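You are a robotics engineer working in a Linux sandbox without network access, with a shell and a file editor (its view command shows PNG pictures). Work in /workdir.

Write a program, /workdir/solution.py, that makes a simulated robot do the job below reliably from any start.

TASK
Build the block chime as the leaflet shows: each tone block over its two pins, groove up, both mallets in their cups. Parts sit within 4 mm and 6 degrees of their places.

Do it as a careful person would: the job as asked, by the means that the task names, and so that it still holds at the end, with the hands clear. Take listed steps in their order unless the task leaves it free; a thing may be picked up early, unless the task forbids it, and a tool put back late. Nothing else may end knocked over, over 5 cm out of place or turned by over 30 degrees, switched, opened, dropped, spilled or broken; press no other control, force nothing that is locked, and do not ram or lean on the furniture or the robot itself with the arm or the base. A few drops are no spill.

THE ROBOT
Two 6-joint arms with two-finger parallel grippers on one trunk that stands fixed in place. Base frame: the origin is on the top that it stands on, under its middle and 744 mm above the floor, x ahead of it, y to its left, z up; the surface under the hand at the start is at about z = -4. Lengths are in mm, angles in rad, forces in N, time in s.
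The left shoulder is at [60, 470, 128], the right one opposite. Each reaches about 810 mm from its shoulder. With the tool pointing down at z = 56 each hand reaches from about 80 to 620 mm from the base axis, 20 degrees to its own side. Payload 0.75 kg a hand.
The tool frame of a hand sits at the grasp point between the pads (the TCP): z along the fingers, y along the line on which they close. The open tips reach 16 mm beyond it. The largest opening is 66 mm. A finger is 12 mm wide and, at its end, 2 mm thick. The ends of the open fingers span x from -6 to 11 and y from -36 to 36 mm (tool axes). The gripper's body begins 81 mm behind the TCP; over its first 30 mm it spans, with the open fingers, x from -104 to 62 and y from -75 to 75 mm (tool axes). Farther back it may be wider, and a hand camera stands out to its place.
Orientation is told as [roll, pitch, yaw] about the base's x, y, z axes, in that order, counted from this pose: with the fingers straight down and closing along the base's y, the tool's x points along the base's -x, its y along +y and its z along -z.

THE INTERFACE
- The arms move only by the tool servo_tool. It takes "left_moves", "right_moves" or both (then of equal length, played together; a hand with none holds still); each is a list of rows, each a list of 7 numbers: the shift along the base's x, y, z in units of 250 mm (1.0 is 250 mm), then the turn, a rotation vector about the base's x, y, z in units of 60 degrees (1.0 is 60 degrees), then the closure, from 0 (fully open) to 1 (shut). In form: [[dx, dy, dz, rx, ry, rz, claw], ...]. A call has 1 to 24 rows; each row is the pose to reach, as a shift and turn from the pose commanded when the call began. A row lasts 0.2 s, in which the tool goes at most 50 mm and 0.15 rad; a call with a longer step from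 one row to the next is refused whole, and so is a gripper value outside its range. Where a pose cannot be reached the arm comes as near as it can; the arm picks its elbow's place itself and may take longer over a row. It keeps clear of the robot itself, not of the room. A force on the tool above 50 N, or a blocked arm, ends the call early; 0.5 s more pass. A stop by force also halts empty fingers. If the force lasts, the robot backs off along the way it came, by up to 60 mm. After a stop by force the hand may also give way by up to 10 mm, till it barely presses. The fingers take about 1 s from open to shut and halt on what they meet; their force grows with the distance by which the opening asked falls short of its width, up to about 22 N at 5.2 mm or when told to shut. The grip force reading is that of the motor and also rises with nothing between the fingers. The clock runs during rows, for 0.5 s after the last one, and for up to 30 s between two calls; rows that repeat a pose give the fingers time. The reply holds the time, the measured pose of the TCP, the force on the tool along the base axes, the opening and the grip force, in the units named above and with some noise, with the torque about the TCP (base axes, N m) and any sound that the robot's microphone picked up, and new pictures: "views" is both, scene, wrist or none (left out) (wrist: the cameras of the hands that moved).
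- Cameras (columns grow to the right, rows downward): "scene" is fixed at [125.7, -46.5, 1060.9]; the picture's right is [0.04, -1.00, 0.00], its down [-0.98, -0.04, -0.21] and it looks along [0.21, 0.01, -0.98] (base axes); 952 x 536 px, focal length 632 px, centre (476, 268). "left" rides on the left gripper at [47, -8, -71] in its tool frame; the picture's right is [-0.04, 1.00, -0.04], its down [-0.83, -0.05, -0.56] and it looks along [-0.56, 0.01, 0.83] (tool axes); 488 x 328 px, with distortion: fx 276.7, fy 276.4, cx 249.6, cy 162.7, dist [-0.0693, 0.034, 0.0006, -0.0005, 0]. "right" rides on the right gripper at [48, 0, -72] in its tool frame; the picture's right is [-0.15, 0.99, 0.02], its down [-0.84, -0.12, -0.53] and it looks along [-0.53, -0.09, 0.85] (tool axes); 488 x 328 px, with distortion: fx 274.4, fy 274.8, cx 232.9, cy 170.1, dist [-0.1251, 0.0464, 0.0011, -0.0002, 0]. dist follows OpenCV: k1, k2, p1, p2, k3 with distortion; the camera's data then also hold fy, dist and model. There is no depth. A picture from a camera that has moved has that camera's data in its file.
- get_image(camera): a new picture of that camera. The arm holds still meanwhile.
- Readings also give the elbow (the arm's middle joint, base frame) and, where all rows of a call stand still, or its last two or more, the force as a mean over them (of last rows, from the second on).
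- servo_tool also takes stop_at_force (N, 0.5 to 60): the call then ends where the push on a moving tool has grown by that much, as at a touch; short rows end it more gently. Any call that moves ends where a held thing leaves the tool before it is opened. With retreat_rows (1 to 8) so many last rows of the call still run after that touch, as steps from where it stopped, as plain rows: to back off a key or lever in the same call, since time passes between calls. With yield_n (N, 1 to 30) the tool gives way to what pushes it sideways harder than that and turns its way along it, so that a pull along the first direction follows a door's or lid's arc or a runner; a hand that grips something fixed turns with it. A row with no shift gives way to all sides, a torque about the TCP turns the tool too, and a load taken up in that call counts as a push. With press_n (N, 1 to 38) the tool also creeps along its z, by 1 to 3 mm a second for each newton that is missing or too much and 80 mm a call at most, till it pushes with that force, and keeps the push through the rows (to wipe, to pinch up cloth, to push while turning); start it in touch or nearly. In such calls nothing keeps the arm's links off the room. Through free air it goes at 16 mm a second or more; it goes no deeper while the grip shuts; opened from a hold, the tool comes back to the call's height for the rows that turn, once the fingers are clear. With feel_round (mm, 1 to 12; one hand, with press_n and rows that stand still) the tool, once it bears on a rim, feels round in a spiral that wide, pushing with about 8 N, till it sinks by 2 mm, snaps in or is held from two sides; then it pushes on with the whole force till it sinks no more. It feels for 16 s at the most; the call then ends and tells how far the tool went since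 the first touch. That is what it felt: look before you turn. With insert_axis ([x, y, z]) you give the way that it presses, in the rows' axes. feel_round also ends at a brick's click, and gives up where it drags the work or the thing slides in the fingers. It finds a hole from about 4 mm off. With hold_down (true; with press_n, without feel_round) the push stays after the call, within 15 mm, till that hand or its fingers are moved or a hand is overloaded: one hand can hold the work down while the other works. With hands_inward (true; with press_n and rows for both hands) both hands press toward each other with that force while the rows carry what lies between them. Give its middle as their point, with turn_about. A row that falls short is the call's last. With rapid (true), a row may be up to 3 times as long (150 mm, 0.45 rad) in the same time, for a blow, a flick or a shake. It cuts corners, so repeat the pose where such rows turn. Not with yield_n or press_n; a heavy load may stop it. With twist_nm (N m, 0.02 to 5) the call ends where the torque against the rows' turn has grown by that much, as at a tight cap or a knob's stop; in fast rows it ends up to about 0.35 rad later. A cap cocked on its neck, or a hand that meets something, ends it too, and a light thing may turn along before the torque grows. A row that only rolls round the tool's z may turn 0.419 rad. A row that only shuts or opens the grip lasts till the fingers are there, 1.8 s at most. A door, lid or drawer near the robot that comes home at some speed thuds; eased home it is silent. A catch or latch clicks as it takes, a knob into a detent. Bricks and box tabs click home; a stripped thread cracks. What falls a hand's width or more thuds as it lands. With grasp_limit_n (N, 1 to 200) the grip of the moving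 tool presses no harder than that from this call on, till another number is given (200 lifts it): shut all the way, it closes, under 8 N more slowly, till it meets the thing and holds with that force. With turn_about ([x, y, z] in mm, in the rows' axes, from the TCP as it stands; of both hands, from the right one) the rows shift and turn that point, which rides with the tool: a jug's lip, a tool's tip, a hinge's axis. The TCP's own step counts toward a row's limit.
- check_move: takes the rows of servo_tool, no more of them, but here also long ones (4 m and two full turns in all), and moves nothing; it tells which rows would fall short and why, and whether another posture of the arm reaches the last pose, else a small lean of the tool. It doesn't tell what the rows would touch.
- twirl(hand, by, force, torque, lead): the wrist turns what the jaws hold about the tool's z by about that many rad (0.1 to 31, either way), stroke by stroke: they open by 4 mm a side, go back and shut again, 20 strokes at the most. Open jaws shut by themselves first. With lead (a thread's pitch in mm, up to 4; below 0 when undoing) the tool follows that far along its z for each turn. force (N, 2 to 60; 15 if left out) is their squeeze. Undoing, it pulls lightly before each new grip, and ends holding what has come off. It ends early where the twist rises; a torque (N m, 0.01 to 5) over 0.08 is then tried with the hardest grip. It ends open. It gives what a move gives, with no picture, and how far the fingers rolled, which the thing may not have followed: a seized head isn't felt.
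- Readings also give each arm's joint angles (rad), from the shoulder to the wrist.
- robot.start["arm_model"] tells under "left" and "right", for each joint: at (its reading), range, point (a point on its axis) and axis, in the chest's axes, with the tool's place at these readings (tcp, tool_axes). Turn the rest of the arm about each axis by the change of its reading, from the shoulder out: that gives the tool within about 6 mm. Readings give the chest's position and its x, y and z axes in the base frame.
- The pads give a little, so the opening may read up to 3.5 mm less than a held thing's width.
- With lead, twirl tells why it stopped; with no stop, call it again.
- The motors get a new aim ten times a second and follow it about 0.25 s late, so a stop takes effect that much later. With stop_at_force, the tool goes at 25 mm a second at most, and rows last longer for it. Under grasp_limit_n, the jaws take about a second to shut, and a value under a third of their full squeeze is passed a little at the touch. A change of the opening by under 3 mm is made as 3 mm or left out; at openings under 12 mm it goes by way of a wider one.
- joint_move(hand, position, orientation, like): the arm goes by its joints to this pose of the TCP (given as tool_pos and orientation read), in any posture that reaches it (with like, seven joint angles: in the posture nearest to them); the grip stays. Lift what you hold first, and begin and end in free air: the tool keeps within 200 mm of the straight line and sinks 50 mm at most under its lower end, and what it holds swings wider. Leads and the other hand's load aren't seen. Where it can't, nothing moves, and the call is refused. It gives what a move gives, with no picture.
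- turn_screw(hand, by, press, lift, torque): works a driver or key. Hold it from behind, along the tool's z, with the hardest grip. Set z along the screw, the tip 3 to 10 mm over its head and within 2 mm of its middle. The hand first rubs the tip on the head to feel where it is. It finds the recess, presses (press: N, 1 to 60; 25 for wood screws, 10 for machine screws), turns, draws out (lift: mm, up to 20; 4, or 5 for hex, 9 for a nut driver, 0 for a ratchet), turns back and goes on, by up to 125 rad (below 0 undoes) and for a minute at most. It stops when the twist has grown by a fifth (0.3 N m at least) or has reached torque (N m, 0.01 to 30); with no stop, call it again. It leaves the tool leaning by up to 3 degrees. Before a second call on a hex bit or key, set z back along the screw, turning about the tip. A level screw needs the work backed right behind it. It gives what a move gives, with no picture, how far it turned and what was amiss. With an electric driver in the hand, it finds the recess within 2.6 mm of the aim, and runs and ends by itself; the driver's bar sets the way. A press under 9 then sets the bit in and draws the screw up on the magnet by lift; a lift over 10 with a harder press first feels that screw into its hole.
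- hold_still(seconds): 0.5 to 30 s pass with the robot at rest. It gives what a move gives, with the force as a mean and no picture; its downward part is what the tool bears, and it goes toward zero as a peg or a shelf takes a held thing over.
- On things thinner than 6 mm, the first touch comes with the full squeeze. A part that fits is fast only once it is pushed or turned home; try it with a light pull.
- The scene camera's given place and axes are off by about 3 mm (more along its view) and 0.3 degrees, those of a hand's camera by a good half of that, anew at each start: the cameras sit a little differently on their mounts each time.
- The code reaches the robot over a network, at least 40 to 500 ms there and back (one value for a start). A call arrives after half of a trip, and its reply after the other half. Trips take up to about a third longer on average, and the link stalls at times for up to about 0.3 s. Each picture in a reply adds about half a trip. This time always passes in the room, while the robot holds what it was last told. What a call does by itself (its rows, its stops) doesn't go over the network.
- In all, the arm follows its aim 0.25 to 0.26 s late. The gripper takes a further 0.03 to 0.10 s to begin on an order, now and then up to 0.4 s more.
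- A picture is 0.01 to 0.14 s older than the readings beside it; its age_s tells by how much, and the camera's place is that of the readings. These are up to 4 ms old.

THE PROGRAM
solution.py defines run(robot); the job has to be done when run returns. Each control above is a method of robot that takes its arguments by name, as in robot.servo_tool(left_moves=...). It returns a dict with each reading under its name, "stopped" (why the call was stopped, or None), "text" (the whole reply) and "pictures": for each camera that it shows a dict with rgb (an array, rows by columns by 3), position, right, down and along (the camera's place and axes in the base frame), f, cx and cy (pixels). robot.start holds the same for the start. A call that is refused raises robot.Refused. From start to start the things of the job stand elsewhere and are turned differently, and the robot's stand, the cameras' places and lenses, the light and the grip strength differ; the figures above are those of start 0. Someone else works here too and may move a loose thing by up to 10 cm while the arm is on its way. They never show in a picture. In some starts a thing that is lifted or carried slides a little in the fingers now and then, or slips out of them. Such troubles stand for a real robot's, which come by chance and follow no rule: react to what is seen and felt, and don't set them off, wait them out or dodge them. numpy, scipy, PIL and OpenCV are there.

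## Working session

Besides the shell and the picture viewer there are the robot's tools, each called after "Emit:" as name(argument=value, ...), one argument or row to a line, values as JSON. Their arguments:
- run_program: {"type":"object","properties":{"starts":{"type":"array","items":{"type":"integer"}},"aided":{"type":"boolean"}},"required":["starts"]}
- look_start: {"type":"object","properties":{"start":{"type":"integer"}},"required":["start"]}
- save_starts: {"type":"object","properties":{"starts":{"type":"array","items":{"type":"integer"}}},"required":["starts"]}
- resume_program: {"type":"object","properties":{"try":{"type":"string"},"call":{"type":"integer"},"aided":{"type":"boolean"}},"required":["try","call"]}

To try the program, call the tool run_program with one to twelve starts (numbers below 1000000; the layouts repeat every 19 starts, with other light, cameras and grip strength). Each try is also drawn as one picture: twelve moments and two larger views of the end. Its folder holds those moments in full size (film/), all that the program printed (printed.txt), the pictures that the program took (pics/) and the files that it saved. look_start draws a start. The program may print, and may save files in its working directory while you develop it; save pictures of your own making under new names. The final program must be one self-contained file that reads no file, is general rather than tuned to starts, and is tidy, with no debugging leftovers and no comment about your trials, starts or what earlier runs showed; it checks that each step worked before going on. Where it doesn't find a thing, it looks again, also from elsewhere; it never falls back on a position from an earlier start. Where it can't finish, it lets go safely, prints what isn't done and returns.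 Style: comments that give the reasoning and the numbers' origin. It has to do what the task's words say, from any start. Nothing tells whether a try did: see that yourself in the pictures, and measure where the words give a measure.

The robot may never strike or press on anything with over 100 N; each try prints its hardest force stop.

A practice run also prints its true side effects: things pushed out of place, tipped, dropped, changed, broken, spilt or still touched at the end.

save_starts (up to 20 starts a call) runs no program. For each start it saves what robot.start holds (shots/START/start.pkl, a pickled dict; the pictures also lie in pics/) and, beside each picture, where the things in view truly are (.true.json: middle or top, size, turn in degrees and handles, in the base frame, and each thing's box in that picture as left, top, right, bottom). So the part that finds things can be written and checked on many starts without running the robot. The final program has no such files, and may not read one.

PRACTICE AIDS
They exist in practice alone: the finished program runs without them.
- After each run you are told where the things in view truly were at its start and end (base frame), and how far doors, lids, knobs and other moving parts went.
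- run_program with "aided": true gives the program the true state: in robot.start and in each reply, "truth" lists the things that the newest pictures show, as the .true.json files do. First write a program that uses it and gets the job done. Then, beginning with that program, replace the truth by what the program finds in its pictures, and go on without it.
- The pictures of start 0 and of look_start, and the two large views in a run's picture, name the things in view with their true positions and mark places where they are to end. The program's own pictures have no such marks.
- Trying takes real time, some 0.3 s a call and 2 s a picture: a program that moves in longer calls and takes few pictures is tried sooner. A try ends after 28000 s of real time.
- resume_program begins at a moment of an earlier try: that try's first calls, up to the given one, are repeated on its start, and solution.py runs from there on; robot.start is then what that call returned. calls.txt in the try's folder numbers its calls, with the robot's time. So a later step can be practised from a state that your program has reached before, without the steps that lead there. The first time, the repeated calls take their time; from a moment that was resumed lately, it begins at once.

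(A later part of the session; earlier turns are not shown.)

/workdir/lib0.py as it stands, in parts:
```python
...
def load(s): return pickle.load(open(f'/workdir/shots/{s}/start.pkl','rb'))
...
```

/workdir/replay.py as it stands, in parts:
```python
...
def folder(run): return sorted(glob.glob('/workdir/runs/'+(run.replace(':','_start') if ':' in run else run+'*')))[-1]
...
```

Emit:
run_program(
  starts=[18,6,12,14,9,4,10,13,7,8,11,16],
)

```text
start 18: the program ran to its end; ended at 594 s after 1433 calls; force stops 0; side effects: none; picture: runs/013_start18/film.png
truly, at the start (base frame, mm): chime base middle [410.0, -157.0, 16.0], turned -90.0 degrees; pinned rail middle [193.0, -117.0, 16.0], turned -87.0 degrees; pinned rail middle [272.0, -45.0, 16.0], turned -89.0 degrees; red grooved tone block middle [391.0, -353.0, 3.0], turned -176.0 degrees; orange grooved tone block middle [488.0, 159.0, 3.0], turned 0.0 degrees; yellow grooved tone block middle [357.0, -473.0, 3.0], turned -69.0 degrees; green grooved tone block middle [375.0, 81.0, 3.0], turned -4.0 degrees; blue grooved tone block middle [180.0, -412.0, 3.0], turned -85.0 degrees; purple grooved tone block middle [306.0, 172.0, 3.0], turned -18.0 degrees; mallet middle [252.0, -334.0, 69.0], turned -88.0 degrees; mallet middle [252.0, -401.0, 69.0], turned -88.0 degrees; leaflet middle [644.0, -95.0, 121.0], turned -90.0 degrees; slim dark foil packet middle [250.0, 301.0, 3.0], turned 2.0 degrees; slim copper foil packet middle [420.0, 307.0, 3.0], turned 2.0 degrees; slim silver foil packet middle [247.0, 381.0, 3.0], turned 2.0 degrees; slim copper foil packet middle [417.0, 387.0, 3.0], turned 2.0 degrees
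truly, at the end (base frame, mm): chime base middle [410.0, -157.0, 16.0], turned -90.0 degrees; pinned rail middle [466.0, -143.0, 32.0], turned -97.0 degrees; pinned rail middle [353.0, -141.0, 32.0], turned -83.0 degrees; red grooved tone block middle [410.0, -39.0, 41.0], turned 179.0 degrees; orange grooved tone block middle [409.0, -81.0, 41.0], turned 180.0 degrees; yellow grooved tone block middle [409.0, -122.0, 41.0], turned -1.0 degrees; green grooved tone block middle [409.0, -162.0, 41.0], turned 179.0 degrees; blue grooved tone block middle [180.0, -412.0, 3.0], turned -85.0 degrees; purple grooved tone block middle [306.0, 172.0, 3.0], turned -18.0 degrees; mallet middle [252.0, -334.0, 69.0], turned -88.0 degrees; mallet middle [252.0, -401.0, 69.0], turned -88.0 degrees; short divider middle [291.0, -648.0, 14.0], turned -88.0 degrees; short divider middle [256.0, -649.0, 14.0], turned -88.0 degrees; short divider middle [327.0, -646.0, 14.0], turned -88.0 degrees; long divider middle [362.0, -645.0, 14.0], turned -88.0 degrees; press beam middle [281.0, 558.0, 5.0], turned -88.0 degrees
Stopped, as no hand can bring the blue block to its place.  Not done: blue block, purple block, first mallet, second mallet.
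[1433] END calls 1433 pics 92 real s 654.10 cpu 86.49

start 6: the program ran to its end; ended at 811 s after 532 calls; force stops 0; side effects: none; picture: runs/013_start6/film.png
truly, at the start (base frame, mm): chime base middle [424.0, -135.0, 13.0], turned -89.0 degrees; pinned rail middle [267.0, -124.0, 12.0], turned -75.0 degrees; pinned rail middle [140.0, -162.0, 12.0], turned -86.0 degrees; red grooved tone block middle [355.0, -386.0, 0.0], turned -104.0 degrees; orange grooved tone block middle [405.0, 145.0, 0.0], turned -147.0 degrees; yellow grooved tone block middle [501.0, -512.0, 0.0], turned 165.0 degrees; green grooved tone block middle [258.0, 74.0, 0.0], turned 49.0 degrees; blue grooved tone block middle [508.0, -384.0, 0.0], turned -72.0 degrees; purple grooved tone block middle [576.0, 202.0, 0.0], turned 34.0 degrees; mallet middle [283.0, -346.0, 60.0], turned -85.0 degrees; mallet middle [285.0, -407.0, 60.0], turned -86.0 degrees; slim dark foil packet middle [252.0, 292.0, 2.0], turned 4.0 degrees; slim copper foil packet middle [421.0, 306.0, 2.0], turned 4.0 degrees; leaflet middle [653.0, -86.0, 130.0], turned -85.0 degrees; slim silver foil packet middle [245.0, 372.0, 2.0], turned 4.0 degrees; slim copper foil packet middle [415.0, 386.0, 2.0], turned 4.0 degrees
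truly, at the end (base frame, mm): chime base middle [424.0, -136.0, 13.0], turned -90.0 degrees; pinned rail middle [373.0, -121.0, 27.0], turned -83.0 degrees; pinned rail middle [475.0, -121.0, 27.0], turned -97.0 degrees; red grooved tone block middle [424.0, -28.0, 35.0], turned 0.0 degrees; orange grooved tone block middle [423.0, -66.0, 35.0], turned -180.0 degrees; yellow grooved tone block middle [423.0, -103.0, 35.0], turned -180.0 degrees; green grooved tone block middle [424.0, -140.0, 35.0], turned 0.0 degrees; blue grooved tone block middle [423.0, -178.0, 35.0], turned 0.0 degrees; purple grooved tone block middle [423.0, -215.0, 35.0], turned 0.0 degrees; mallet middle [452.0, -256.0, 71.0], turned -86.0 degrees; mallet middle [285.0, -407.0, 60.0], turned -86.0 degrees; short divider middle [304.0, -656.0, 12.0], turned -86.0 degrees; short divider middle [337.0, -654.0, 12.0], turned -86.0 degrees; short divider middle [371.0, -651.0, 12.0], turned -86.0 degrees; press beam middle [272.0, 550.0, 4.0], turned -86.0 degrees; press base middle [386.0, 559.0, 91.0], turned -86.0 degrees
Stopped, as the first mallet is not seen clearly enough to take it.  Not done: first mallet, second mallet.
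[532] END calls 532 pics 171 real s 701.16 cpu 57.70

start 12: the program ran to its end; ended at 1462 s after 616 calls; force stops 1, the hardest at 50 N; side effects: none; picture: runs/013_start12/film.png
truly, at the start (base frame, mm): chime base middle [426.0, -125.0, 17.0], turned -86.0 degrees; pinned rail middle [184.0, -177.0, 17.0], turned 76.0 degrees; pinned rail middle [263.0, -144.0, 17.0], turned -83.0 degrees; red grooved tone block middle [441.0, -313.0, 4.0], turned 5.0 degrees; orange grooved tone block middle [430.0, 179.0, 4.0], turned 151.0 degrees; yellow grooved tone block middle [443.0, -447.0, 4.0], turned -170.0 degrees; green grooved tone block middle [310.0, 62.0, 4.0], turned -6.0 degrees; blue grooved tone block middle [610.0, -381.0, 4.0], turned 18.0 degrees; purple grooved tone block middle [172.0, 150.0, 4.0], turned 74.0 degrees; mallet middle [265.0, -326.0, 70.0], turned -86.0 degrees; mallet middle [267.0, -392.0, 70.0], turned -86.0 degrees; slim dark foil packet middle [240.0, 310.0, 4.0], turned 4.0 degrees; slim copper foil packet middle [409.0, 321.0, 4.0], turned 4.0 degrees; slim silver foil packet middle [234.0, 389.0, 4.0], turned 4.0 degrees; slim copper foil packet middle [404.0, 401.0, 4.0], turned 4.0 degrees; leaflet middle [640.0, -74.0, 129.0], turned -86.0 degrees
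truly, at the end (base frame, mm): chime base middle [419.0, -105.0, 17.0], turned -92.0 degrees; pinned rail middle [363.0, -87.0, 33.0], turned -85.0 degrees; red grooved tone block middle [422.0, 12.0, 42.0], turned -2.0 degrees; orange grooved tone block middle [421.0, -28.0, 42.0], turned -2.0 degrees; yellow grooved tone block middle [420.0, -69.0, 42.0], turned 178.0 degrees; green grooved tone block middle [418.0, -109.0, 42.0], turned -2.0 degrees; blue grooved tone block middle [416.0, -150.0, 42.0], turned -2.0 degrees; purple grooved tone block middle [416.0, -191.0, 42.0], turned -2.0 degrees; mallet middle [445.0, -240.0, 81.0], turned -86.0 degrees; mallet middle [384.0, -238.0, 81.0], turned -86.0 degrees; short divider middle [281.0, -640.0, 15.0], turned -86.0 degrees; short divider middle [316.0, -637.0, 15.0], turned -86.0 degrees; short divider middle [350.0, -635.0, 15.0], turned -86.0 degrees; long divider middle [385.0, -633.0, 15.0], turned -86.0 degrees; press base middle [377.0, 575.0, 93.0], turned -86.0 degrees; press beam middle [262.0, 567.0, 7.0], turned -86.0 degrees
The chime is built.
[616] END calls 616 pics 215 real s 1387.93 cpu 330.49

start 14: the program ran to its end; ended at 466 s after 256 calls; force stops 0; side effects: none; picture: runs/013_start14/film.png
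truly, at the start (base frame, mm): chime base middle [378.0, -194.0, 17.0], turned -93.0 degrees; pinned rail middle [60.0, -197.0, 16.0], turned -38.0 degrees; pinned rail middle [209.0, -131.0, 16.0], turned -95.0 degrees; red grooved tone block middle [494.0, -450.0, 3.0], turned 168.0 degrees; orange grooved tone block middle [469.0, 64.0, 3.0], turned 103.0 degrees; yellow grooved tone block middle [411.0, -512.0, 3.0], turned -179.0 degrees; green grooved tone block middle [321.0, 36.0, 3.0], turned 5.0 degrees; blue grooved tone block middle [99.0, -339.0, 3.0], turned -169.0 degrees; purple grooved tone block middle [305.0, 168.0, 3.0], turned -146.0 degrees; mallet middle [224.0, -371.0, 71.0], turned -92.0 degrees; mallet middle [223.0, -439.0, 71.0], turned -93.0 degrees; slim dark foil packet middle [262.0, 264.0, 3.0], turned -2.0 degrees; slim copper foil packet middle [432.0, 259.0, 3.0], turned -2.0 degrees; leaflet middle [618.0, -158.0, 130.0], turned -91.0 degrees; slim silver foil packet middle [264.0, 344.0, 3.0], turned -2.0 degrees; slim copper foil packet middle [434.0, 339.0, 3.0], turned -2.0 degrees
truly, at the end (base frame, mm): chime base middle [378.0, -194.0, 17.0], turned -93.0 degrees; pinned rail middle [322.0, -176.0, 33.0], turned -86.0 degrees; pinned rail middle [436.0, -182.0, 33.0], turned -100.0 degrees; red grooved tone block middle [383.0, -76.0, 42.0], turned 177.0 degrees; orange grooved tone block middle [382.0, -116.0, 42.0], turned -3.0 degrees; yellow grooved tone block middle [381.0, -158.0, 42.0], turned 177.0 degrees; green grooved tone block middle [321.0, 36.0, 3.0], turned 5.0 degrees; blue grooved tone block middle [99.0, -339.0, 3.0], turned -169.0 degrees; purple grooved tone block middle [305.0, 168.0, 3.0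], turned -146.0 degrees; mallet middle [224.0, -371.0, 71.0], turned -92.0 degrees; mallet middle [223.0, -439.0, 71.0], turned -93.0 degrees; press beam middle [309.0, 517.0, 4.0], turned -92.0 degrees; press base middle [424.0, 514.0, 93.0], turned -92.0 degrees; white collar middle [228.0, 490.0, 2.0], turned -92.0 degrees; wing nut middle [226.0, 422.0, 6.0], turned -92.0 degrees; slim silver foil packet middle [264.0, 344.0, 3.0], turned -2.0 degrees
Stopped, as a finger met something beside the green block.  Not done: green block, blue block, purple block, first mallet, second mallet.
[256] END calls 256 pics 69 real s 401.38 cpu 28.98

start 9: the program ran to its end; ended at 877 s after 569 calls; force stops 2, the hardest at 50 N; side effects: none; picture: runs/013_start9/film.png
truly, at the start (base frame, mm): chime base middle [378.0, -102.0, 22.0], turned 100.0 degrees; pinned rail middle [173.0, 4.0, 22.0], turned 89.0 degrees; pinned rail middle [106.0, -196.0, 22.0], turned 104.0 degrees; red grooved tone block middle [392.0, -312.0, 8.0], turned 2.0 degrees; orange grooved tone block middle [388.0, 163.0, 8.0], turned 5.0 degrees; yellow grooved tone block middle [349.0, -488.0, 8.0], turned -22.0 degrees; green grooved tone block middle [417.0, 118.0, 8.0], turned -171.0 degrees; blue grooved tone block middle [462.0, -387.0, 8.0], turned -170.0 degrees; purple grooved tone block middle [563.0, 219.0, 8.0], turned -7.0 degrees; mallet middle [267.0, -316.0, 77.0], turned -85.0 degrees; mallet middle [273.0, -385.0, 77.0], turned -85.0 degrees; slim dark foil packet middle [229.0, 320.0, 9.0], turned 5.0 degrees; slim copper foil packet middle [398.0, 335.0, 9.0], turned 5.0 degrees; leaflet middle [635.0, -65.0, 135.0], turned -86.0 degrees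; slim silver foil packet middle [222.0, 399.0, 9.0], turned 5.0 degrees; slim copper foil packet middle [391.0, 414.0, 9.0], turned 5.0 degrees
truly, at the end (base frame, mm): chime base middle [378.0, -102.0, 22.0], turned 100.0 degrees; pinned rail middle [438.0, -108.0, 39.0], turned 107.0 degrees; pinned rail middle [322.0, -128.0, 39.0], turned 92.0 degrees; red grooved tone block middle [398.0, -225.0, 48.0], turned 9.0 degrees; orange grooved tone block middle [392.0, -181.0, 48.0], turned -171.0 degrees; yellow grooved tone block middle [384.0, -138.0, 48.0], turned 10.0 degrees; green grooved tone block middle [417.0, 118.0, 8.0], turned -171.0 degrees; blue grooved tone block middle [462.0, -387.0, 8.0], turned -170.0 degrees; purple grooved tone block middle [563.0, 219.0, 8.0], turned -7.0 degrees; mallet middle [267.0, -316.0, 77.0], turned -85.0 degrees; mallet middle [273.0, -385.0, 77.0], turned -85.0 degrees; short divider middle [286.0, -629.0, 19.0], turned -85.0 degrees; short divider middle [321.0, -626.0, 19.0], turned -85.0 degrees; short divider middle [356.0, -623.0, 19.0], turned -85.0 degrees; long divider middle [392.0, -620.0, 19.0], turned -85.0 degrees; long divider middle [427.0, -616.0, 19.0], turned -85.0 degrees
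Stopped, as the green block is not seen clearly enough to take it.  Not done: green block, blue block, purple block, first mallet, second mallet.
[569] END calls 569 pics 150 real s 797.51 cpu 118.22

start 4: the program ran to its end; ended at 534 s after 375 calls; force stops 0; side effects: none; picture: runs/013_start4/film.png
truly, at the start (base frame, mm): chime base middle [423.0, -117.0, 13.0], turned -89.0 degrees; pinned rail middle [124.0, -122.0, 13.0], turned -148.0 degrees; pinned rail middle [183.0, -259.0, 13.0], turned -169.0 degrees; red grooved tone block middle [558.0, -445.0, 0.0], turned 123.0 degrees; orange grooved tone block middle [203.0, 15.0, 0.0], turned 15.0 degrees; yellow grooved tone block middle [231.0, -508.0, 0.0], turned -45.0 degrees; green grooved tone block middle [371.0, 114.0, 0.0], turned -9.0 degrees; blue grooved tone block middle [373.0, -419.0, 0.0], turned -24.0 degrees; purple grooved tone block middle [509.0, 149.0, 0.0], turned 107.0 degrees; mallet middle [252.0, -340.0, 64.0], turned -88.0 degrees; mallet middle [254.0, -402.0, 64.0], turned -88.0 degrees; slim copper foil packet middle [418.0, 308.0, 2.0], turned 2.0 degrees; slim dark foil packet middle [248.0, 301.0, 2.0], turned 2.0 degrees; leaflet middle [638.0, -119.0, 117.0], turned -88.0 degrees; slim copper foil packet middle [415.0, 388.0, 2.0], turned 2.0 degrees; slim silver foil packet middle [245.0, 381.0, 2.0], turned 2.0 degrees
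truly, at the end (base frame, mm): chime base middle [423.0, -117.0, 13.0], turned -89.0 degrees; pinned rail middle [476.0, -101.0, 28.0], turned -96.0 degrees; pinned rail middle [368.0, -104.0, 28.0], turned -81.0 degrees; red grooved tone block middle [419.0, -5.0, 37.0], turned -178.0 degrees; orange grooved tone block middle [421.0, -44.0, 37.0], turned 2.0 degrees; yellow grooved tone block middle [421.0, -84.0, 37.0], turned 1.0 degrees; green grooved tone block middle [219.0, -22.0, 0.0], turned 0.0 degrees; blue grooved tone block middle [373.0, -419.0, 0.0], turned -24.0 degrees; purple grooved tone block middle [509.0, 149.0, 0.0], turned 107.0 degrees; mallet middle [252.0, -340.0, 64.0], turned -88.0 degrees; mallet middle [254.0, -402.0, 64.0], turned -88.0 degrees; short divider middle [262.0, -649.0, 11.0], turned -88.0 degrees; short divider middle [296.0, -648.0, 11.0], turned -88.0 degrees; short divider middle [330.0, -646.0, 11.0], turned -88.0 degrees; long divider middle [364.0, -645.0, 11.0], turned -88.0 degrees; press beam middle [278.0, 558.0, 3.0], turned -88.0 degrees
Stopped, as the green block is not seen in the fingers.  Not done: green block, blue block, purple block, first mallet, second mallet.
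[375] END calls 375 pics 96 real s 498.31 cpu 54.58

start 10: the program ran to its end; ended at 670 s after 416 calls; force stops 0; side effects: none; picture: runs/013_start10/film.png
truly, at the start (base frame, mm): chime base middle [426.0, -140.0, 17.0], turned -89.0 degrees; pinned rail middle [183.0, -212.0, 16.0], turned -46.0 degrees; pinned rail middle [419.0, -417.0, 16.0], turned -4.0 degrees; red grooved tone block middle [416.0, -360.0, 3.0], turned -1.0 degrees; orange grooved tone block middle [209.0, 85.0, 3.0], turned -20.0 degrees; yellow grooved tone block middle [464.0, -474.0, 3.0], turned 3.0 degrees; green grooved tone block middle [170.0, -19.0, 3.0], turned 6.0 degrees; blue grooved tone block middle [468.0, -527.0, 3.0], turned 1.0 degrees; purple grooved tone block middle [486.0, 162.0, 3.0], turned 121.0 degrees; mallet middle [251.0, -362.0, 72.0], turned -89.0 degrees; mallet middle [252.0, -430.0, 72.0], turned -89.0 degrees; slim dark foil packet middle [262.0, 276.0, 3.0], turned 1.0 degrees; slim copper foil packet middle [432.0, 279.0, 3.0], turned 1.0 degrees; leaflet middle [637.0, -162.0, 118.0], turned -90.0 degrees; slim copper foil packet middle [430.0, 359.0, 3.0], turned 1.0 degrees
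truly, at the end (base frame, mm): chime base middle [426.0, -140.0, 17.0], turned -89.0 degrees; pinned rail middle [367.0, -125.0, 33.0], turned -82.0 degrees; pinned rail middle [484.0, -123.0, 33.0], turned 84.0 degrees; red grooved tone block middle [425.0, -17.0, 43.0], turned 0.0 degrees; orange grooved tone block middle [425.0, -59.0, 43.0], turned 1.0 degrees; yellow grooved tone block middle [425.0, -103.0, 43.0], turned 1.0 degrees; green grooved tone block middle [425.0, -145.0, 43.0], turned 1.0 degrees; blue grooved tone block middle [426.0, -189.0, 43.0], turned 1.0 degrees; purple grooved tone block middle [426.0, -232.0, 43.0], turned -179.0 degrees; mallet middle [395.0, -283.0, 84.0], turned -88.0 degrees; mallet middle [461.0, -279.0, 84.0], turned -69.0 degrees; short divider middle [287.0, -673.0, 14.0], turned -89.0 degrees; short divider middle [251.0, -674.0, 14.0], turned -89.0 degrees; short divider middle [322.0, -673.0, 14.0], turned -89.0 degrees; wing nut middle [219.0, 433.0, 5.0], turned -89.0 degrees; white collar middle [218.0, 501.0, 1.0], turned -89.0 degrees
The chime is built.
[416] END calls 416 pics 112 real s 601.87 cpu 40.52

start 13: the program ran to its end; ended at 835 s after 344 calls; force stops 0; side effects: chime rail was dropped, not set down; picture: runs/013_start13/film.png
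truly, at the start (base frame, mm): chime base middle [419.0, -132.0, 16.0], turned -84.0 degrees; pinned rail middle [187.0, -137.0, 15.0], turned -91.0 degrees; pinned rail middle [265.0, -165.0, 15.0], turned -79.0 degrees; red grooved tone block middle [435.0, -364.0, 2.0], turned -166.0 degrees; orange grooved tone block middle [461.0, 142.0, 2.0], turned 9.0 degrees; yellow grooved tone block middle [526.0, -433.0, 2.0], turned -7.0 degrees; green grooved tone block middle [402.0, 82.0, 2.0], turned 2.0 degrees; blue grooved tone block middle [446.0, -516.0, 2.0], turned 171.0 degrees; purple grooved tone block middle [446.0, 220.0, 2.0], turned -11.0 degrees; mallet middle [271.0, -339.0, 71.0], turned -86.0 degrees; mallet middle [272.0, -408.0, 71.0], turned -86.0 degrees; slim dark foil packet middle [251.0, 295.0, 3.0], turned 4.0 degrees; slim copper foil packet middle [420.0, 306.0, 3.0], turned 4.0 degrees; slim silver foil packet middle [246.0, 375.0, 3.0], turned 4.0 degrees; slim copper foil packet middle [416.0, 386.0, 3.0], turned 4.0 degrees; leaflet middle [641.0, -131.0, 123.0], turned -88.0 degrees
truly, at the end (base frame, mm): chime base middle [419.0, -132.0, 16.0], turned -84.0 degrees; pinned rail middle [475.0, -111.0, 33.0], turned -91.0 degrees; pinned rail middle [291.0, -185.0, 3.0], turned -71.0 degrees; red grooved tone block middle [435.0, -364.0, 2.0], turned -166.0 degrees; orange grooved tone block middle [461.0, 142.0, 2.0], turned 9.0 degrees; yellow grooved tone block middle [526.0, -433.0, 2.0], turned -7.0 degrees; green grooved tone block middle [402.0, 82.0, 2.0], turned 2.0 degrees; blue grooved tone block middle [446.0, -516.0, 2.0], turned 171.0 degrees; purple grooved tone block middle [446.0, 220.0, 2.0], turned -11.0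 degrees; mallet middle [271.0, -339.0, 71.0], turned -86.0 degrees; mallet middle [272.0, -408.0, 71.0], turned -86.0 degrees; short divider middle [283.0, -654.0, 13.0], turned -86.0 degrees; short divider middle [319.0, -652.0, 13.0], turned -86.0 degrees; short divider middle [354.0, -650.0, 13.0], turned -86.0 degrees; press base middle [390.0, 559.0, 91.0], turned -86.0 degrees; press beam middle [275.0, 552.0, 4.0], turned -86.0 degrees
Stopped, as the first rail was not found.  Not done: first rail, red block, orange block, yellow block, green block, blue block, purple block, first mallet, second mallet.
[344] END calls 344 pics 157 real s 750.44 cpu 154.33

start 7: the program ran to its end; ended at 775 s after 443 calls; force stops 0; side effects: none; picture: runs/013_start7/film.png
truly, at the start (base frame, mm): chime base middle [382.0, -141.0, 21.0], turned -90.0 degrees; pinned rail middle [238.0, -164.0, 20.0], turned -102.0 degrees; pinned rail middle [115.0, -223.0, 20.0], turned 84.0 degrees; red grooved tone block middle [395.0, -391.0, 8.0], turned -7.0 degrees; orange grooved tone block middle [277.0, 210.0, 8.0], turned -179.0 degrees; yellow grooved tone block middle [310.0, -531.0, 8.0], turned -173.0 degrees; green grooved tone block middle [422.0, 138.0, 8.0], turned -175.0 degrees; blue grooved tone block middle [481.0, -522.0, 8.0], turned 46.0 degrees; purple grooved tone block middle [158.0, 42.0, 8.0], turned 47.0 degrees; mallet middle [230.0, -429.0, 73.0], turned -91.0 degrees; slim copper foil packet middle [435.0, 266.0, 9.0], turned -1.0 degrees; slim dark foil packet middle [265.0, 270.0, 9.0], turned -1.0 degrees; leaflet middle [621.0, -111.0, 124.0], turned -88.0 degrees; slim copper foil packet middle [437.0, 346.0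, 9.0], turned -1.0 degrees; slim silver foil packet middle [267.0, 350.0, 9.0], turned -1.0 degrees
truly, at the end (base frame, mm): chime base middle [382.0, -141.0, 21.0], turned -90.0 degrees; pinned rail middle [327.0, -126.0, 36.0], turned -83.0 degrees; pinned rail middle [437.0, -127.0, 36.0], turned 82.0 degrees; red grooved tone block middle [381.0, -26.0, 45.0], turned 0.0 degrees; orange grooved tone block middle [382.0, -67.0, 45.0], turned 0.0 degrees; yellow grooved tone block middle [382.0, -106.0, 45.0], turned 180.0 degrees; green grooved tone block middle [381.0, -146.0, 45.0], turned 0.0 degrees; blue grooved tone block middle [380.0, -188.0, 45.0], turned -1.0 degrees; purple grooved tone block middle [380.0, -227.0, 45.0], turned -1.0 degrees; mallet middle [412.0, -273.0, 84.0], turned -88.0 degrees; mallet middle [349.0, -274.0, 84.0], turned -88.0 degrees; short divider middle [291.0, -681.0, 19.0], turned -91.0 degrees; short divider middle [256.0, -680.0, 19.0], turned -91.0 degrees; long divider middle [325.0, -682.0, 19.0], turned -91.0 degrees; short divider middle [221.0, -680.0, 19.0], turned -91.0 degrees; long divider middle [360.0, -683.0, 19.0], turned -91.0 degrees
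The chime is built.
[443] END calls 443 pics 119 real s 683.02 cpu 41.04

start 8: the program ran to its end; ended at 925 s after 483 calls; force stops 0; side effects: none; picture: runs/013_start8/film.png
truly, at the start (base frame, mm): chime base middle [400.0, -119.0, 17.0], turned -89.0 degrees; pinned rail middle [103.0, -235.0, 16.0], turned 104.0 degrees; pinned rail middle [232.0, -88.0, 16.0], turned -106.0 degrees; red grooved tone block middle [353.0, -321.0, 4.0], turned 0.0 degrees; orange grooved tone block middle [240.0, 83.0, 4.0], turned 173.0 degrees; yellow grooved tone block middle [401.0, -505.0, 4.0], turned 58.0 degrees; green grooved tone block middle [393.0, 86.0, 4.0], turned 2.0 degrees; blue grooved tone block middle [363.0, -398.0, 4.0], turned -179.0 degrees; purple grooved tone block middle [545.0, 181.0, 4.0], turned -92.0 degrees; mallet middle [248.0, -346.0, 65.0], turned -90.0 degrees; mallet middle [245.0, -408.0, 65.0], turned -90.0 degrees; slim dark foil packet middle [266.0, 292.0, 7.0], turned 0.0 degrees; slim copper foil packet middle [436.0, 292.0, 7.0], turned 0.0 degrees; slim silver foil packet middle [266.0, 372.0, 7.0], turned 0.0 degrees; slim copper foil packet middle [436.0, 372.0, 7.0], turned 0.0 degrees; leaflet middle [611.0, -195.0, 131.0], turned -91.0 degrees
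truly, at the end (base frame, mm): chime base middle [400.0, -119.0, 17.0], turned -89.0 degrees; pinned rail middle [348.0, -106.0, 31.0], turned 98.0 degrees; pinned rail middle [451.0, -104.0, 31.0], turned -96.0 degrees; red grooved tone block middle [396.0, -11.0, 39.0], turned 2.0 degrees; orange grooved tone block middle [398.0, -49.0, 39.0], turned -178.0 degrees; yellow grooved tone block middle [399.0, -85.0, 39.0], turned 2.0 degrees; green grooved tone block middle [400.0, -124.0, 39.0], turned -178.0 degrees; blue grooved tone block middle [400.0, -162.0, 39.0], turned -179.0 degrees; purple grooved tone block middle [401.0, -199.0, 39.0], turned 2.0 degrees; mallet middle [429.0, -239.0, 75.0], turned -87.0 degrees; mallet middle [372.0, -243.0, 75.0], turned -89.0 degrees; short divider middle [276.0, -658.0, 17.0], turned -90.0 degrees; short divider middle [312.0, -658.0, 17.0], turned -90.0 degrees; short divider middle [241.0, -658.0, 17.0], turned -90.0 degrees; long divider middle [347.0, -658.0, 17.0], turned -90.0 degrees; long divider middle [383.0, -658.0, 17.0], turned -90.0 degrees
The chime is built.
[483] END calls 483 pics 141 real s 803.88 cpu 65.83

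start 11: the program ran to its end; ended at 501 s after 362 calls; force stops 0; side effects: none; picture: runs/013_start11/film.png
truly, at the start (base frame, mm): chime base middle [385.0, -210.0, 16.0], turned -89.0 degrees; pinned rail middle [99.0, -159.0, 15.0], turned -100.0 degrees; pinned rail middle [204.0, -209.0, 15.0], turned 94.0 degrees; red grooved tone block middle [376.0, -451.0, 2.0], turned -5.0 degrees; orange grooved tone block middle [233.0, 43.0, 2.0], turned 76.0 degrees; yellow grooved tone block middle [330.0, -528.0, 2.0], turned 12.0 degrees; green grooved tone block middle [404.0, 13.0, 2.0], turned -3.0 degrees; blue grooved tone block middle [530.0, -524.0, 2.0], turned 176.0 degrees; purple grooved tone block middle [396.0, 146.0, 2.0], turned -9.0 degrees; mallet middle [212.0, -403.0, 71.0], turned -91.0 degrees; mallet middle [209.0, -472.0, 71.0], turned -91.0 degrees; press base middle [395.0, 485.0, 91.0], turned -91.0 degrees; leaflet middle [613.0, 483.0, 135.0], turned -91.0 degrees; press beam middle [280.0, 486.0, 3.0], turned -91.0 degrees; leaflet middle [607.0, -207.0, 135.0], turned -91.0 degrees; slim copper foil packet middle [408.0, 310.0, 2.0], turned -1.0 degrees
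truly, at the end (base frame, mm): chime base middle [385.0, -210.0, 16.0], turned -89.0 degrees; pinned rail middle [442.0, -194.0, 32.0], turned -96.0 degrees; pinned rail middle [326.0, -196.0, 32.0], turned 98.0 degrees; red grooved tone block middle [382.0, -90.0, 41.0], turned 1.0 degrees; orange grooved tone block middle [382.0, -132.0, 41.0], turned 1.0 degrees; yellow grooved tone block middle [383.0, -174.0, 41.0], turned 1.0 degrees; green grooved tone block middle [383.0, -217.0, 41.0], turned 1.0 degrees; blue grooved tone block middle [385.0, -258.0, 41.0], turned -179.0 degrees; purple grooved tone block middle [385.0, -302.0, 41.0], turned -179.0 degrees; mallet middle [356.0, -350.0, 82.0], turned -90.0 degrees; mallet middle [418.0, -352.0, 82.0], turned -70.0 degrees; short divider middle [273.0, -719.0, 12.0], turned -91.0 degrees; long divider middle [307.0, -719.0, 12.0], turned -91.0 degrees; short divider middle [240.0, -718.0, 12.0], turned -91.0 degrees; long divider middle [340.0, -719.0, 12.0], turned -91.0 degrees; short divider middle [206.0, -718.0, 12.0], turned -91.0 degrees
The chime is built.
[362] END calls 362 pics 106 real s 485.09 cpu 37.34

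start 16: the program ran to its end; ended at 1361 s after 656 calls; force stops 2, the hardest at 61 N; side effects: none; picture: runs/013_start16/film.png
truly, at the start (base frame, mm): chime base middle [423.0, -204.0, 19.0], turned 93.0 degrees; pinned rail middle [150.0, -105.0, 19.0], turned 106.0 degrees; pinned rail middle [253.0, -152.0, 19.0], turned -86.0 degrees; red grooved tone block middle [427.0, -401.0, 6.0], turned -4.0 degrees; orange grooved tone block middle [283.0, 106.0, 6.0], turned -166.0 degrees; yellow grooved tone block middle [370.0, -536.0, 6.0], turned -3.0 degrees; green grooved tone block middle [427.0, 21.0, 6.0], turned -3.0 degrees; blue grooved tone block middle [406.0, -457.0, 6.0], turned 5.0 degrees; purple grooved tone block middle [429.0, 129.0, 6.0], turned 113.0 degrees; mallet middle [280.0, -412.0, 71.0], turned -86.0 degrees; mallet middle [282.0, -478.0, 71.0], turned -86.0 degrees; slim dark foil packet middle [251.0, 223.0, 8.0], turned 4.0 degrees; slim copper foil packet middle [420.0, 236.0, 8.0], turned 4.0 degrees; slim silver foil packet middle [245.0, 303.0, 8.0], turned 4.0 degrees; slim copper foil packet middle [414.0, 316.0, 8.0], turned 4.0 degrees; leaflet middle [639.0, -168.0, 134.0], turned -88.0 degrees
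truly, at the end (base frame, mm): chime base middle [423.0, -204.0, 19.0], turned 93.0 degrees; pinned rail middle [478.0, -216.0, 35.0], turned 101.0 degrees; pinned rail middle [368.0, -221.0, 35.0], turned -94.0 degrees; red grooved tone block middle [429.0, -319.0, 43.0], turned 2.0 degrees; orange grooved tone block middle [427.0, -278.0, 43.0], turned -178.0 degrees; yellow grooved tone block middle [424.0, -240.0, 43.0], turned 2.0 degrees; green grooved tone block middle [421.0, -198.0, 43.0], turned 2.0 degrees; blue grooved tone block middle [419.0, -159.0, 43.0], turned 3.0 degrees; purple grooved tone block middle [417.0, -119.0, 43.0], turned -178.0 degrees; mallet middle [280.0, -412.0, 71.0], turned -86.0 degrees; mallet middle [165.0, -221.0, 5.0], turned -89.0 degrees; short divider middle [298.0, -726.0, 18.0], turned -86.0 degrees; short divider middle [332.0, -723.0, 18.0], turned -86.0 degrees; press base middle [386.0, 489.0, 96.0], turned -86.0 degrees; press beam middle [271.0, 480.0, 8.0], turned -86.0 degrees; short divider middle [367.0, -721.0, 18.0], turned -86.0 degrees
Stopped, as the first mallet was not found.  Not done: first mallet, second mallet.
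[656] END calls 656 pics 245 real s 1106.98 cpu 121.05
```

```bash
cd /workdir && N=22 ./rep 013 | grep -v RELAY | cut -c1-100
```

```text
== 013_start10 10 placed; The chime is built.
[370] SETBACK the first mallet is not seen in its place
== 013_start11 10 placed; The chime is built.
== 013_start12 10 placed; The chime is built.
[45] pushed 56 156 [ -2.62 -10.78 -0.19 -0.13 -0.21 0.31]
[49] pushed 42 141 [ 3.24 -1.06 -2.15 -0.06 -0.02 0.07]
[55] pushed 9 42 [ 6.08 3.53 0.04 -0.04 -0.21 -0.02]
[67] pushed 55 145 [ -1.09 -11.96 -0.05 -0. -0.03 -0.07]
[77] pushed 19 51 [-3.18 0.14 -0.02 -0.02 0. -0.01]
[86] pushed 165 259 [-0.93 10.49 0.23 0.04 -0.06 -0.06]
[104] pushed 228 291 [-1.82 7.78 -0. -0.02 -0.05 0.1 ]
[109] pushed 0 55 [ 7.65 1.22 -0.02 -0. -0. -0.03]
[113] pushed 147 188 [-3.96 -6.28 -0.01 0. -0. -0.75]
[127] pushed 8 73 [ 5.13 4.21 0.02 0.01 -0.01 0.05]
[148] pushed 133 172 [-6.4 -5.14 -0.02 0. -0. -0.47]
[151] SETBACK the base was not found
[159] pushed 45 145 [ 0.46 -7.03 0.01 -0.01 -0.01 0.14]
[161] pushed 52 187 [ 0.03 -2.93 0. -0.01 0. 0.04]
[167] pushed 440 577 [-6.45 10.13 0.08 0.01 -0. 0.06]
[171] pushed 331 399 [ 6.22 -1.09 -0.02 -0.01 -0. -0.03]
[177] pushed 239 375 [-2.15 0.49 -0.03 -0.01 0. 0.06]
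[277] SETBACK the red block is not where the left hand can take it
[334] pushed 147 183 [ 1.39 5.37 0.01 -0. -0. -1.44]
[356] pushed 126 164 [ 1.24 -3.1 0. 0. -0. 0.93]
== 013_start13 1 placed; Stopped, as the first rail was not found.  Not done: first rail, red block,
[64] SETBACK the right arm stopped: stopped in row 9 (right hand): the held thing left the tool; the
[137] SETBACK the first rail was not found
[206] SETBACK the first rail was not found
[275] SETBACK the first rail was not found
[341] SETBACK the first rail was not found
== 013_start14 5 placed; Stopped, as a finger met something beside the green block.  Not done: green
[212] SETBACK a finger met something beside the green block
[225] SETBACK a finger met something beside the green block
[238] SETBACK a finger met something beside the green block
[251] SETBACK a finger met something beside the green block
== 013_start16 8 placed; Stopped, as the first mallet was not found.  Not done: first mallet, second
[326] MISSED first mallet
[331] MISSED first mallet
[339] MISSED first mallet
[349] MISSED first mallet
[367] MISSED first mallet
[375] MISSED first mallet
[377] SETBACK the first mallet does not go in
[382] SETBACK the right arm stopped: stopped in row 4 (right hand): the force on the tool passed its
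[390] SETBACK the right arm stopped: stopped in row 2 (right hand): the force on the tool passed its
[455] SETBACK the first mallet was not found
[521] SETBACK the first mallet was not found
[587] SETBACK the first mallet was not found
[653] SETBACK the first mallet was not found
== 013_start18 6 placed; Stopped, as no hand can bring the blue block to its place.  Not done: blue 
[579] SETBACK no hand can bring the blue block to its place
[863] SETBACK no hand can bring the blue block to its place
[1147] SETBACK no hand can bring the blue block to its place
[1431] SETBACK no hand can bring the blue block to its place
== 013_start4 5 placed; Stopped, as the green block is not seen in the fingers.  Not done: green blo
[116] MISSED red block
[237] SETBACK the green block is not seen in the fingers
[297] SETBACK the green block is not seen in the fingers
[324] SETBACK the green block is not seen in the fingers
[353] SETBACK the green block is not seen in the fingers
== 013_start6 9 placed; Stopped, as the first mallet is not seen clearly enough to take it.  Not don
[118] pushed 80 159 [-3.25 1.17 -0.01 -0. -0. 0.12]
[121] pushed 122 219 [ 3. -1.22 -0. -0. 0. -0.02]
[403] SETBACK the second mallet is not seen clearly enough to take it
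[447] SETBACK the second mallet is not seen in its place
[468] SETBACK the first mallet is not seen clearly enough to take it
[488] SETBACK the first mallet is not seen clearly enough to take it
[508] SETBACK the first mallet is not seen clearly enough to take it
[528] SETBACK the first mallet is not seen clearly enough to take it
== 013_start7 10 placed; The chime is built.
== 013_start8 10 placed; The chime is built.
[196] pushed 145 237 [-0.14 -2.47 0. -0.01 0. -0.2 ]
[244] SETBACK the blue block is not seen in the fingers
[271] SETBACK the blue block is not seen in the fingers
[297] SETBACK the blue block is not seen in the fingers
[429] MISSED second mallet
[462] MISSED first mallet
== 013_start9 5 placed; Stopped, as the green block is not seen clearly enough to take it.  Not done
[267] SETBACK the left arm stopped: stopped in row 6 (left hand): the force on the tool passed its l
[287] SETBACK the left arm stopped: stopped in row 4 (left hand): the force on the tool passed its l
[360] SETBACK the green block is not seen clearly enough to take it
[427] SETBACK the green block is not seen clearly enough to take it
[494] SETBACK the green block is not seen clearly enough to take it
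[563] SETBACK the green block is not seen clearly enough to take it
```

```bash
cd /workdir && W=150 ./lg 013:14 198 226 'check' | head -40; echo; W=150 ./lg 013:9 236 300 'check|cand'
```

```text
[199] look right bas:44/45 1ra:52/53 2ra:102/105 red:57/59[0.6, 1.0] ora:98/99 yel:90/90 gre:65/65
[199] travel right (393.1,-158.6,150.9 y-2.8 t1.0) room 18.00 ends 30.00 30.00 1 150.93
[201] look right bas:49/50 1ra:67/68 2ra:47/47 red:35/35 ora:60/60 yel:68/68
[201] PLACED yellow block (383.2,-158.4,39.3 y-2.8 t0.8) [0.84 0.59 1.68 0.83 0.53 0.49] True
[201] PICK green block right (323.4,35.5,0.1 y5.0 t0.1) cost 0.36 grasp (0.0,0.0,20.0 y0.0 t0.0) open 41.07
[201] travel right (273.6,31.1,140.1 y5.0 t0.1) room 18.00 ends 30.00 30.00 3 200.00
[203] look right bas:75/76 1ra:2/3 2ra:19/24![0.0] red:31/32 ora:22/22 yel:30/30 gre:120/120 pur:84/84
[203] travel right (323.4,35.5,52.1 y5.0 t0.1) room 14.09 ends 30.00 26.09 1 52.10
[205] look right bas:52/53 2ra:23/25[0.6] red:23/23 ora:21/21 yel:38/38 gre:120/120 pur:112/112
[206] move (323.4,35.4,40.1 y5.0 t0.1) left [ 49.14 4.39 -147.88 1.23 -0.01 -0.03] F [2.8 6.8 0.2]
[207] move (323.4,35.4,40.1 y5.0 t0.1) left [ 49.43 5.39 -150.19 1.16 0.09 -0.03] F [3.8 9.5 0.9]
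[208] move (323.4,35.4,40.1 y5.0 t0.1) left [ 50.52 7.36 -160.78 0.48 0.41 -0.01] F [-0.7 -2.3 -1.6]
[209] move (323.4,35.4,40.1 y5.0 t0.1) left [ 50.71 8.05 -163.7 0.3 0.5 -0. ] F [1. 3.5 0.2]
[210] move (323.4,35.4,40.1 y5.0 t0.1) left [ 51.74 9.93 -172.96 -0.25 0.7 0.03] F [-0.6 -2.6 0.3]
[211] move (323.4,35.4,40.1 y5.0 t0.1) left [ 52.01 11.2 -177. -0.5 0.79 0.03] F [-0.1 -2.9 0. ]
[212] move T (323.4,35.4,27.1 y5.0 t0.1) left [ 53.31 12.17 -191.07 -0.26 0.7 0.15] F [-0.1 -1.1 0.6]
[212] SETBACK a finger met something beside the green block
[214] PICK green block right (323.4,35.5,0.1 y5.0 t0.1) cost 0.34 grasp (0.0,0.0,20.0 y0.0 t0.0) open 41.06
[214] travel right (273.6,31.1,140.1 y5.0 t0.1) room 18.00 ends 30.00 30.00 1 140.11
[216] look right bas:79/82 1ra:2/2 2ra:31/37![0.0] red:48/50 ora:19/19 yel:29/29 gre:120/120 pur:94/94
[216] travel right (323.4,35.4,52.1 y5.0 t0.1) room 14.10 ends 30.00 26.10 1 52.11
[218] look right bas:73/75 2ra:31/36![0.2] red:22/22 ora:25/25 yel:37/37 gre:120/120 pur:114/114
[219] move (323.4,35.4,40.1 y5.0 t0.1) left [ 54.9 12.34 -175.19 0.43 0.41 0.14] F [ 2.2 3.1 -2.3]
[220] move (323.4,35.4,40.1 y5.0 t0.1) left [ 55.15 12.66 -176.76 0.3 0.51 0.13] F [ 0.9 2.8 -2.7]
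[221] move (323.4,35.4,40.1 y5.0 t0.1) left [ 56.24 14.45 -180.46 0.3 0.51 0.25] F [ 1.6 2.5 -1.5]
[222] move (323.4,35.4,40.1 y5.0 t0.1) left [ 56.64 14.65 -180.96 0.3 0.51 0.25] F [ 1.3 3.5 -1.7]
[223] move (323.4,35.4,40.1 y5.0 t0.1) left [ 58.24 16.71 -192.18 -0.62 0.91 0.26] F [-0.9 -1.1 -0.4]
[224] move (323.4,35.4,40.1 y5.0 t0.1) left [ 59.36 17.51 -195.29 -0.74 0.94 0.28] F [-0.1 -2. 0.3]
[225] move T (323.4,35.4,27.1 y5.0 t0.1) left [ 60.46 18.29 -210.29 -0.75 0.94 0.28] F [-0.1 -0.9 -0.3]
[225] SETBACK a finger met something beside the green block

[238] look scene 1ra:64/71 2ra:65/73 red:91/91 ora:88/89 yel:88/88 gre:119/119 blu:120/120 pur:112/118 1ma:24/27 2ma:25/26 bas:81/81 s 1.0756
[238] RELAY green block (220.0,20.0,0.0 y90.0 t0.0) 11.90 0.26 0.20
[238] PICK green block left (413.1,118.2,-0.1 y9.1 t0.1) cost 0.26 grasp (0.0,0.0,20.0 y0.0 t0.0) open 41.97
[238] travel left (363.7,110.3,139.9 y9.1 t0.1) room 18.00 ends 30.00 30.00 3 279.26
[241] look left 1ra:81/82 2ra:11/11 yel:14/14 bas:108/111
[241] travel left (356.4,174.7,215.0 y-44.9 t0.0) room 18.00 ends 30.00 30.00 3 215.00
[243] look left 1ra:8/9 bas:31/31
[243] travel left (339.9,85.9,215.0 y23.9 t0.0) room -6.91 ends -21.11 30.00 3 215.00
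[246] look left 1ra:68/72 bas:87/87
[246] travel left (330.0,500.0,280.0 y0.0 t0.0) room 1.44 ends -29.00 30.00 3 280.00
[249] look scene 1ra:64/71 2ra:64/73 red:90/90 ora:88/89 yel:87/87 blu:120/120 pur:111/118 1ma:25/27 2ma:25/26 bas:81/81 s 1.0756
[249] PICK green block left (412.9,118.1,0.0 y9.2 t0.0) cost 0.26 grasp (0.0,0.0,20.0 y0.0 t0.0) open 41.97
[249] travel left (363.5,110.2,140.0 y9.2 t0.0) room 18.00 ends 30.00 30.00 3 200.00
[252] look left
[252] travel left (356.2,174.6,215.0 y-44.9 t0.0) room -39.25 ends 15.39 30.00 3 365.00
[256] look left
[256] travel left (339.7,85.8,215.0 y23.8 t0.0) room -37.82 ends 12.62 30.00 3 365.00
[260] look left
[260] travel left (330.0,500.0,280.0 y0.0 t0.0) room -19.65 ends -10.00 30.00 3 380.00
[264] look scene 1ra:66/71 2ra:66/73 red:90/90 ora:88/89 yel:87/87 blu:120/120 pur:111/118 1ma:25/27 2ma:25/26 bas:81/81 s 1.0756
[264] PICK green block left (412.9,118.1,0.0 y9.2 t0.0) cost 0.26 grasp (0.0,0.0,20.0 y0.0 t0.0) open 41.97
[264] travel left (363.5,110.2,140.0 y9.2 t0.0) room -23.18 ends -8.92 30.00 3 225.00
[267] SETBACK the left arm stopped: stopped in row 6 (left hand): the force on the tool passed its limit at 50 N (the readings are from after the stop
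[270] move (-114.8,-89.3,-39.6 y-15.2 t1.1) left [ 0.86 2.36 -0.91 -0.07 -0.05 0.28] F [-1.3 -1. -2.1]
[270] travel left (330.0,500.0,280.0 y0.0 t0.0) room -38.37 ends 10.84 30.00 3 380.00
[274] look scene 1ra:65/71 2ra:66/73 red:89/89 ora:88/89 yel:87/87 blu:120/120 pur:112/118 1ma:23/27 2ma:25/26 bas:81/81 gre:119/119 s 1.0756
[274] RELAY green block (220.0,20.0,0.0 y90.0 t0.0) 11.92 0.26 0.20
[274] PICK green block left (412.9,118.1,0.0 y9.2 t0.0) cost 0.26 grasp (0.0,0.0,20.0 y0.0 t0.0) open 41.97
[274] travel left (363.5,110.2,140.0 y9.2 t0.0) room -6.56 ends -24.28 30.00 4 200.00
[278] look left
[278] travel left (356.3,174.6,215.0 y-44.9 t0.0) room -39.61 ends 12.46 30.00 4 240.00
[282] look left
[282] travel left (339.7,85.8,215.0 y23.8 t0.0) room -40.00 ends 10.41 30.00 3 215.00
[285] look left
[285] travel left (330.0,500.0,280.0 y0.0 t0.0) room -38.36 ends 8.22 30.00 3 430.00
[287] SETBACK the left arm stopped: stopped in row 4 (left hand): the force on the tool passed its limit at 50 N (the readings are from after the stop
[290] move (-117.6,-76.1,-35.3 y-16.6 t0.5) left [ 1.32 0.14 6.48 -0.15 -0.08 0.09] F [-4.1 -9.9 -2.8]
[290] travel left (356.3,174.6,215.0 y-44.9 t0.0) room -40.56 ends 12.86 30.00 3 215.00
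[293] look left
[293] travel left (339.7,85.8,215.0 y23.8 t0.0) room -41.05 ends 14.93 30.00 3 215.00
[296] look left
[296] travel left (330.0,500.0,280.0 y0.0 t0.0) room -40.45 ends 15.97 30.00 3 280.00
[300] look scene 1ra:66/71 2ra:65/73 red:89/89 ora:88/89 yel:87/87 blu:120/120 pur:112/118 1ma:24/27 2ma:25/26 bas:81/81 s 1.0756
[300] travel left (330.0,500.0,280.0 y0.0 t0.0) room -17.87 ends -10.74 30.00 3 430.00
```

```bash
cd /workdir && export OMP_NUM_THREADS=1 && cat > calls.py <<'E'
"calls.py RUN from to: servo calls with the robot's remarks; with no range, only those with remarks"
import sys,replay,numpy as np
np.set_printoptions(precision=0,suppress=True,linewidth=200)
import pickle
start,calls=pickle.load(open(replay.folder(sys.argv[1])+'/rec.pkl','rb'))[:2];a,b=map(int,sys.argv[2:4]) if len(sys.argv)>3 else (0,1e9)
for i,(n,k,r) in enumerate(calls):
    if n=='servo_tool' and a<=i+1<=b:
        s='right' if 'right_moves' in k else 'left';rem=[l.split('can:')[-1][:200] for l in r['text'].splitlines() if 'out of reach' in l or 'stopped' in l or 'sound' in l or 'hear' in l]
        if rem or len(sys.argv)>3: print(i+1,s[0],len(k[s+'_moves']),np.array(k[s+'_moves'])[-1,:3]*250,np.array(r[s+'_tool_pos']),'gap',r[s+'_finger_gap'],np.round(r[s+'_joint angles'],2).tolist(),*rem)
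E
python calls.py 013:14 200 208; python calls.py 013:9 239 246; for s in 4 6 7 8 10 11 12 13 16 18; do echo $s; python calls.py 013:$s | head -3| cut -c1-230; done
```

```text
200 r 5 [ 62.  -4. -34.] [ 392. -167.  142.] gap 65.9 [0.74, 0.34, 0.0, 1.4, 0.01, 1.42, 0.75]
202 r 20 [-121.  192.    6.] [274.  26. 192.] gap 65.9 [1.16, 0.87, 0.0, 0.31, 0.0, 1.99, 1.03]  row 14 (row 14: the arm is stretched; short by 3.0 mm and 0.0 rad)
204 r 8 [  52.    2. -122.] [274.  25. 195.] gap 41.0 [1.16, 0.9, 0.0, 0.24, 0.0, 2.03, 1.03]  row 1 (row 1: the arm is stretched; short by 17.0 mm and 0.0 rad)
206 r 10 [ 14.   4. -26.] [275.  25. 184.] gap 41.0 [1.16, 0.9, 0.0, 0.27, 0.0, 2.02, 1.03]  row 1 (row 1: the arm is stretched; short by 41.0 mm and 0.017 rad)
207 r 10 [ 14.   4. -14.] [274.  24. 186.] gap 41.0 [1.16, 0.88, 0.0, 0.3, 0.0, 2.0, 1.03]  row 1 (row 1: the arm is stretched; short by 42.0 mm and 0.017 rad)
208 r 10 [ 14.   4. -14.] [273.  22. 197.] gap 41.0 [1.16, 0.88, 0.0, 0.27, 0.0, 2.02, 1.03]  row 1 (row 1: the arm is stretched; short by 44.0 mm and 0.017 rad)
239 l 24 [  40. -386.  -41.] [162.  -4. 224.] gap 65.9 [1.39, 0.46, 0.0, 0.93, -0.08, 1.74, 1.1]
240 l 6 [   1.   -1. -107.] [160.  -3. 129.] gap 65.9 [1.39, 0.44, 0.0, 1.28, -0.07, 1.4, 1.11]
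242 l 24 [ 7. 80. 95.] [-12. -87. 156.] gap 65.9 [1.73, 0.84, 0.0, 0.5, -0.08, 1.77, 1.06]  row 5 (row 5: the arm would meet the robot's body; short by 23.0 mm and 0.035 rad)
244 l 24 [ -77. -133.   16.] [-11. -87. 157.] gap 65.9 [1.73, 0.84, 0.0, 0.49, -0.08, 1.78, 1.06]  row 1 (row 1: the arm is stretched; short by 48.0 mm and 0.017 rad)
245 l 8 [72. 57. -0.] [ 65. -28. 146.] gap 65.9 [1.59, 0.5, 0.0, 1.13, -0.08, 1.5, 1.21]
4
6
7
8
10
302 l 24 [157. 338. 178.] [219.  -3. 270.] gap 66.1 [1.25, 0.76, 0.0, 0.23, -0.0, 2.16, 1.25]  row 7 (row 7: joint 5 at its end (1 is at the shoulder); short by 4.0 mm and 0.0 rad)
320 l 24 [18. -8.  3.] [ 56. -29. 268.] gap 66.1 [1.58, 0.72, 0.0, 0.3, 0.0, 2.12, 1.58]  row 6 (row 6: joint 5 at its end (1 is at the shoulder); short by 18.0 mm and 0.0 rad)
340 l 24 [ -38. -362.   14.] [ 42. -30. 267.] gap 66.1 [1.61, 0.72, 0.0, 0.31, 0.0, 2.11, 1.61]  row 1 (row 1: joint 5 at its end (1 is at the shoulder); short by 20.0 mm and 0.0 rad)
11
12
425 r 18 [-35.  46. -64.] [365. -16. 191.] gap 65.7 [1.01, 0.91, 0.0, 0.24, -0.1, 2.0, -1.13]  row 3 (row 3: the arm is stretched; short by 5.0 mm and 0.087 rad)
427 r 18 [ -43.   55. -100.] [366. -20. 192.] gap 40.9 [1.01, 0.91, 0.0, 0.22, -0.1, 2.01, -1.01]  row 2 (row 2: the arm is stretched; short by 10.0 mm and 0.14 rad)
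429 r 19 [-14.  14. -26.] [366. -21. 190.] gap 40.9 [1.0, 0.92, 0.0, 0.23, -0.1, 2.02, -1.0]  row 1 (row 1: the arm is stretched; short by 19.0 mm and 0.122 rad)
13
64 r 14 [116. -53.  56.] [ 348. -198.  100.] gap 0.0 [0.74, 0.2, 0.0, 1.75, 0.02, 1.19, -1.01] heard: thud stopped in row 9 (right hand): the held thing left the tool; the commanded pose is now the measured one
16
382 r 6 [ -0.  -1. -99.] [ 124. -185.  120.] gap 18.2 [1.61, -0.23, 0.0, 2.25, -0.45, 1.04, 1.79] stopped in row 4 (right hand): the force on the tool passed its limit at 59 N (the readings are from after the stop); the commanded 
390 r 2 [ 1. -1. -7.] [ 185. -222.   16.] gap 1.4 [1.33, -0.03, 0.0, 2.44, -0.52, 0.69, 1.72] stopped in row 2 (right hand): the force on the tool passed its limit at 61 N (the readings are from after the stop); the commanded pose
18
```

```bash
cd /workdir && grep check runs/013_start18/log.txt | sed -E 's/^\[[0-9]+\]//; s/short by [0-9.]+ mm and [0-9.]+ rad//g; s/[0-9]+/#/g' | sort | uniq -c | sort -rn | head -5 | cut -c1-330; grep -m3 check runs/013_start18/log.txt | cut -c1-330; grep -c check runs/013*/log.txt | tr '\n' ' '
```

```text
    871     check right hand would fall short: row # (row #: the arm would meet the robot's body; ; no clear posture reaches the last pose from here)
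    149     check right hand would fall short: row # (row #: the arm would meet the robot's body; ; no clear posture reaches the last pose from here; it does with the tool turned by [-#.#, -#.#, -#.#] rad about the base axes)
     52     check right hand would fall short: row # (row #: the arm would meet the robot's body; ; no clear posture reaches the last pose from here; it does with the tool turned by [-#.#, #.#, -#.#] rad about the base axes)
     52     check right hand would fall short: row # (row #: the arm would meet the robot's body; ; no clear posture reaches the last pose from here; it does with the tool turned by [#.#, #.#, -#.#] rad about the base axes)
[296]    check right hand would fall short: row 13 (row 13: the arm would meet the robot's body; short by 68.0 mm and 0.0 rad; no clear posture reaches the last pose from here)
[297]    check right hand would fall short: row 12 (row 12: the arm would meet the robot's body; short by 82.0 mm and 0.0 rad; no clear posture reaches the last pose from here)
[298]    check right hand would fall short: row 11 (row 11: the arm would meet the robot's body; short by 67.0 mm and 0.0 rad; no clear posture reaches the last pose from here)
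runs/013_start10/log.txt:0 runs/013_start11/log.txt:0 runs/013_start12/log.txt:0 runs/013_start13/log.txt:0 runs/013_start14/log.txt:0 runs/013_start16/log.txt:2 runs/013_start18/log.txt:1124 runs/013_start4/log.txt:4 runs/013_start6/log.txt:0 runs/013_start7/log.txt:2 runs/013_start8/log.txt:0 runs/013_start9/log.txt:2 
```

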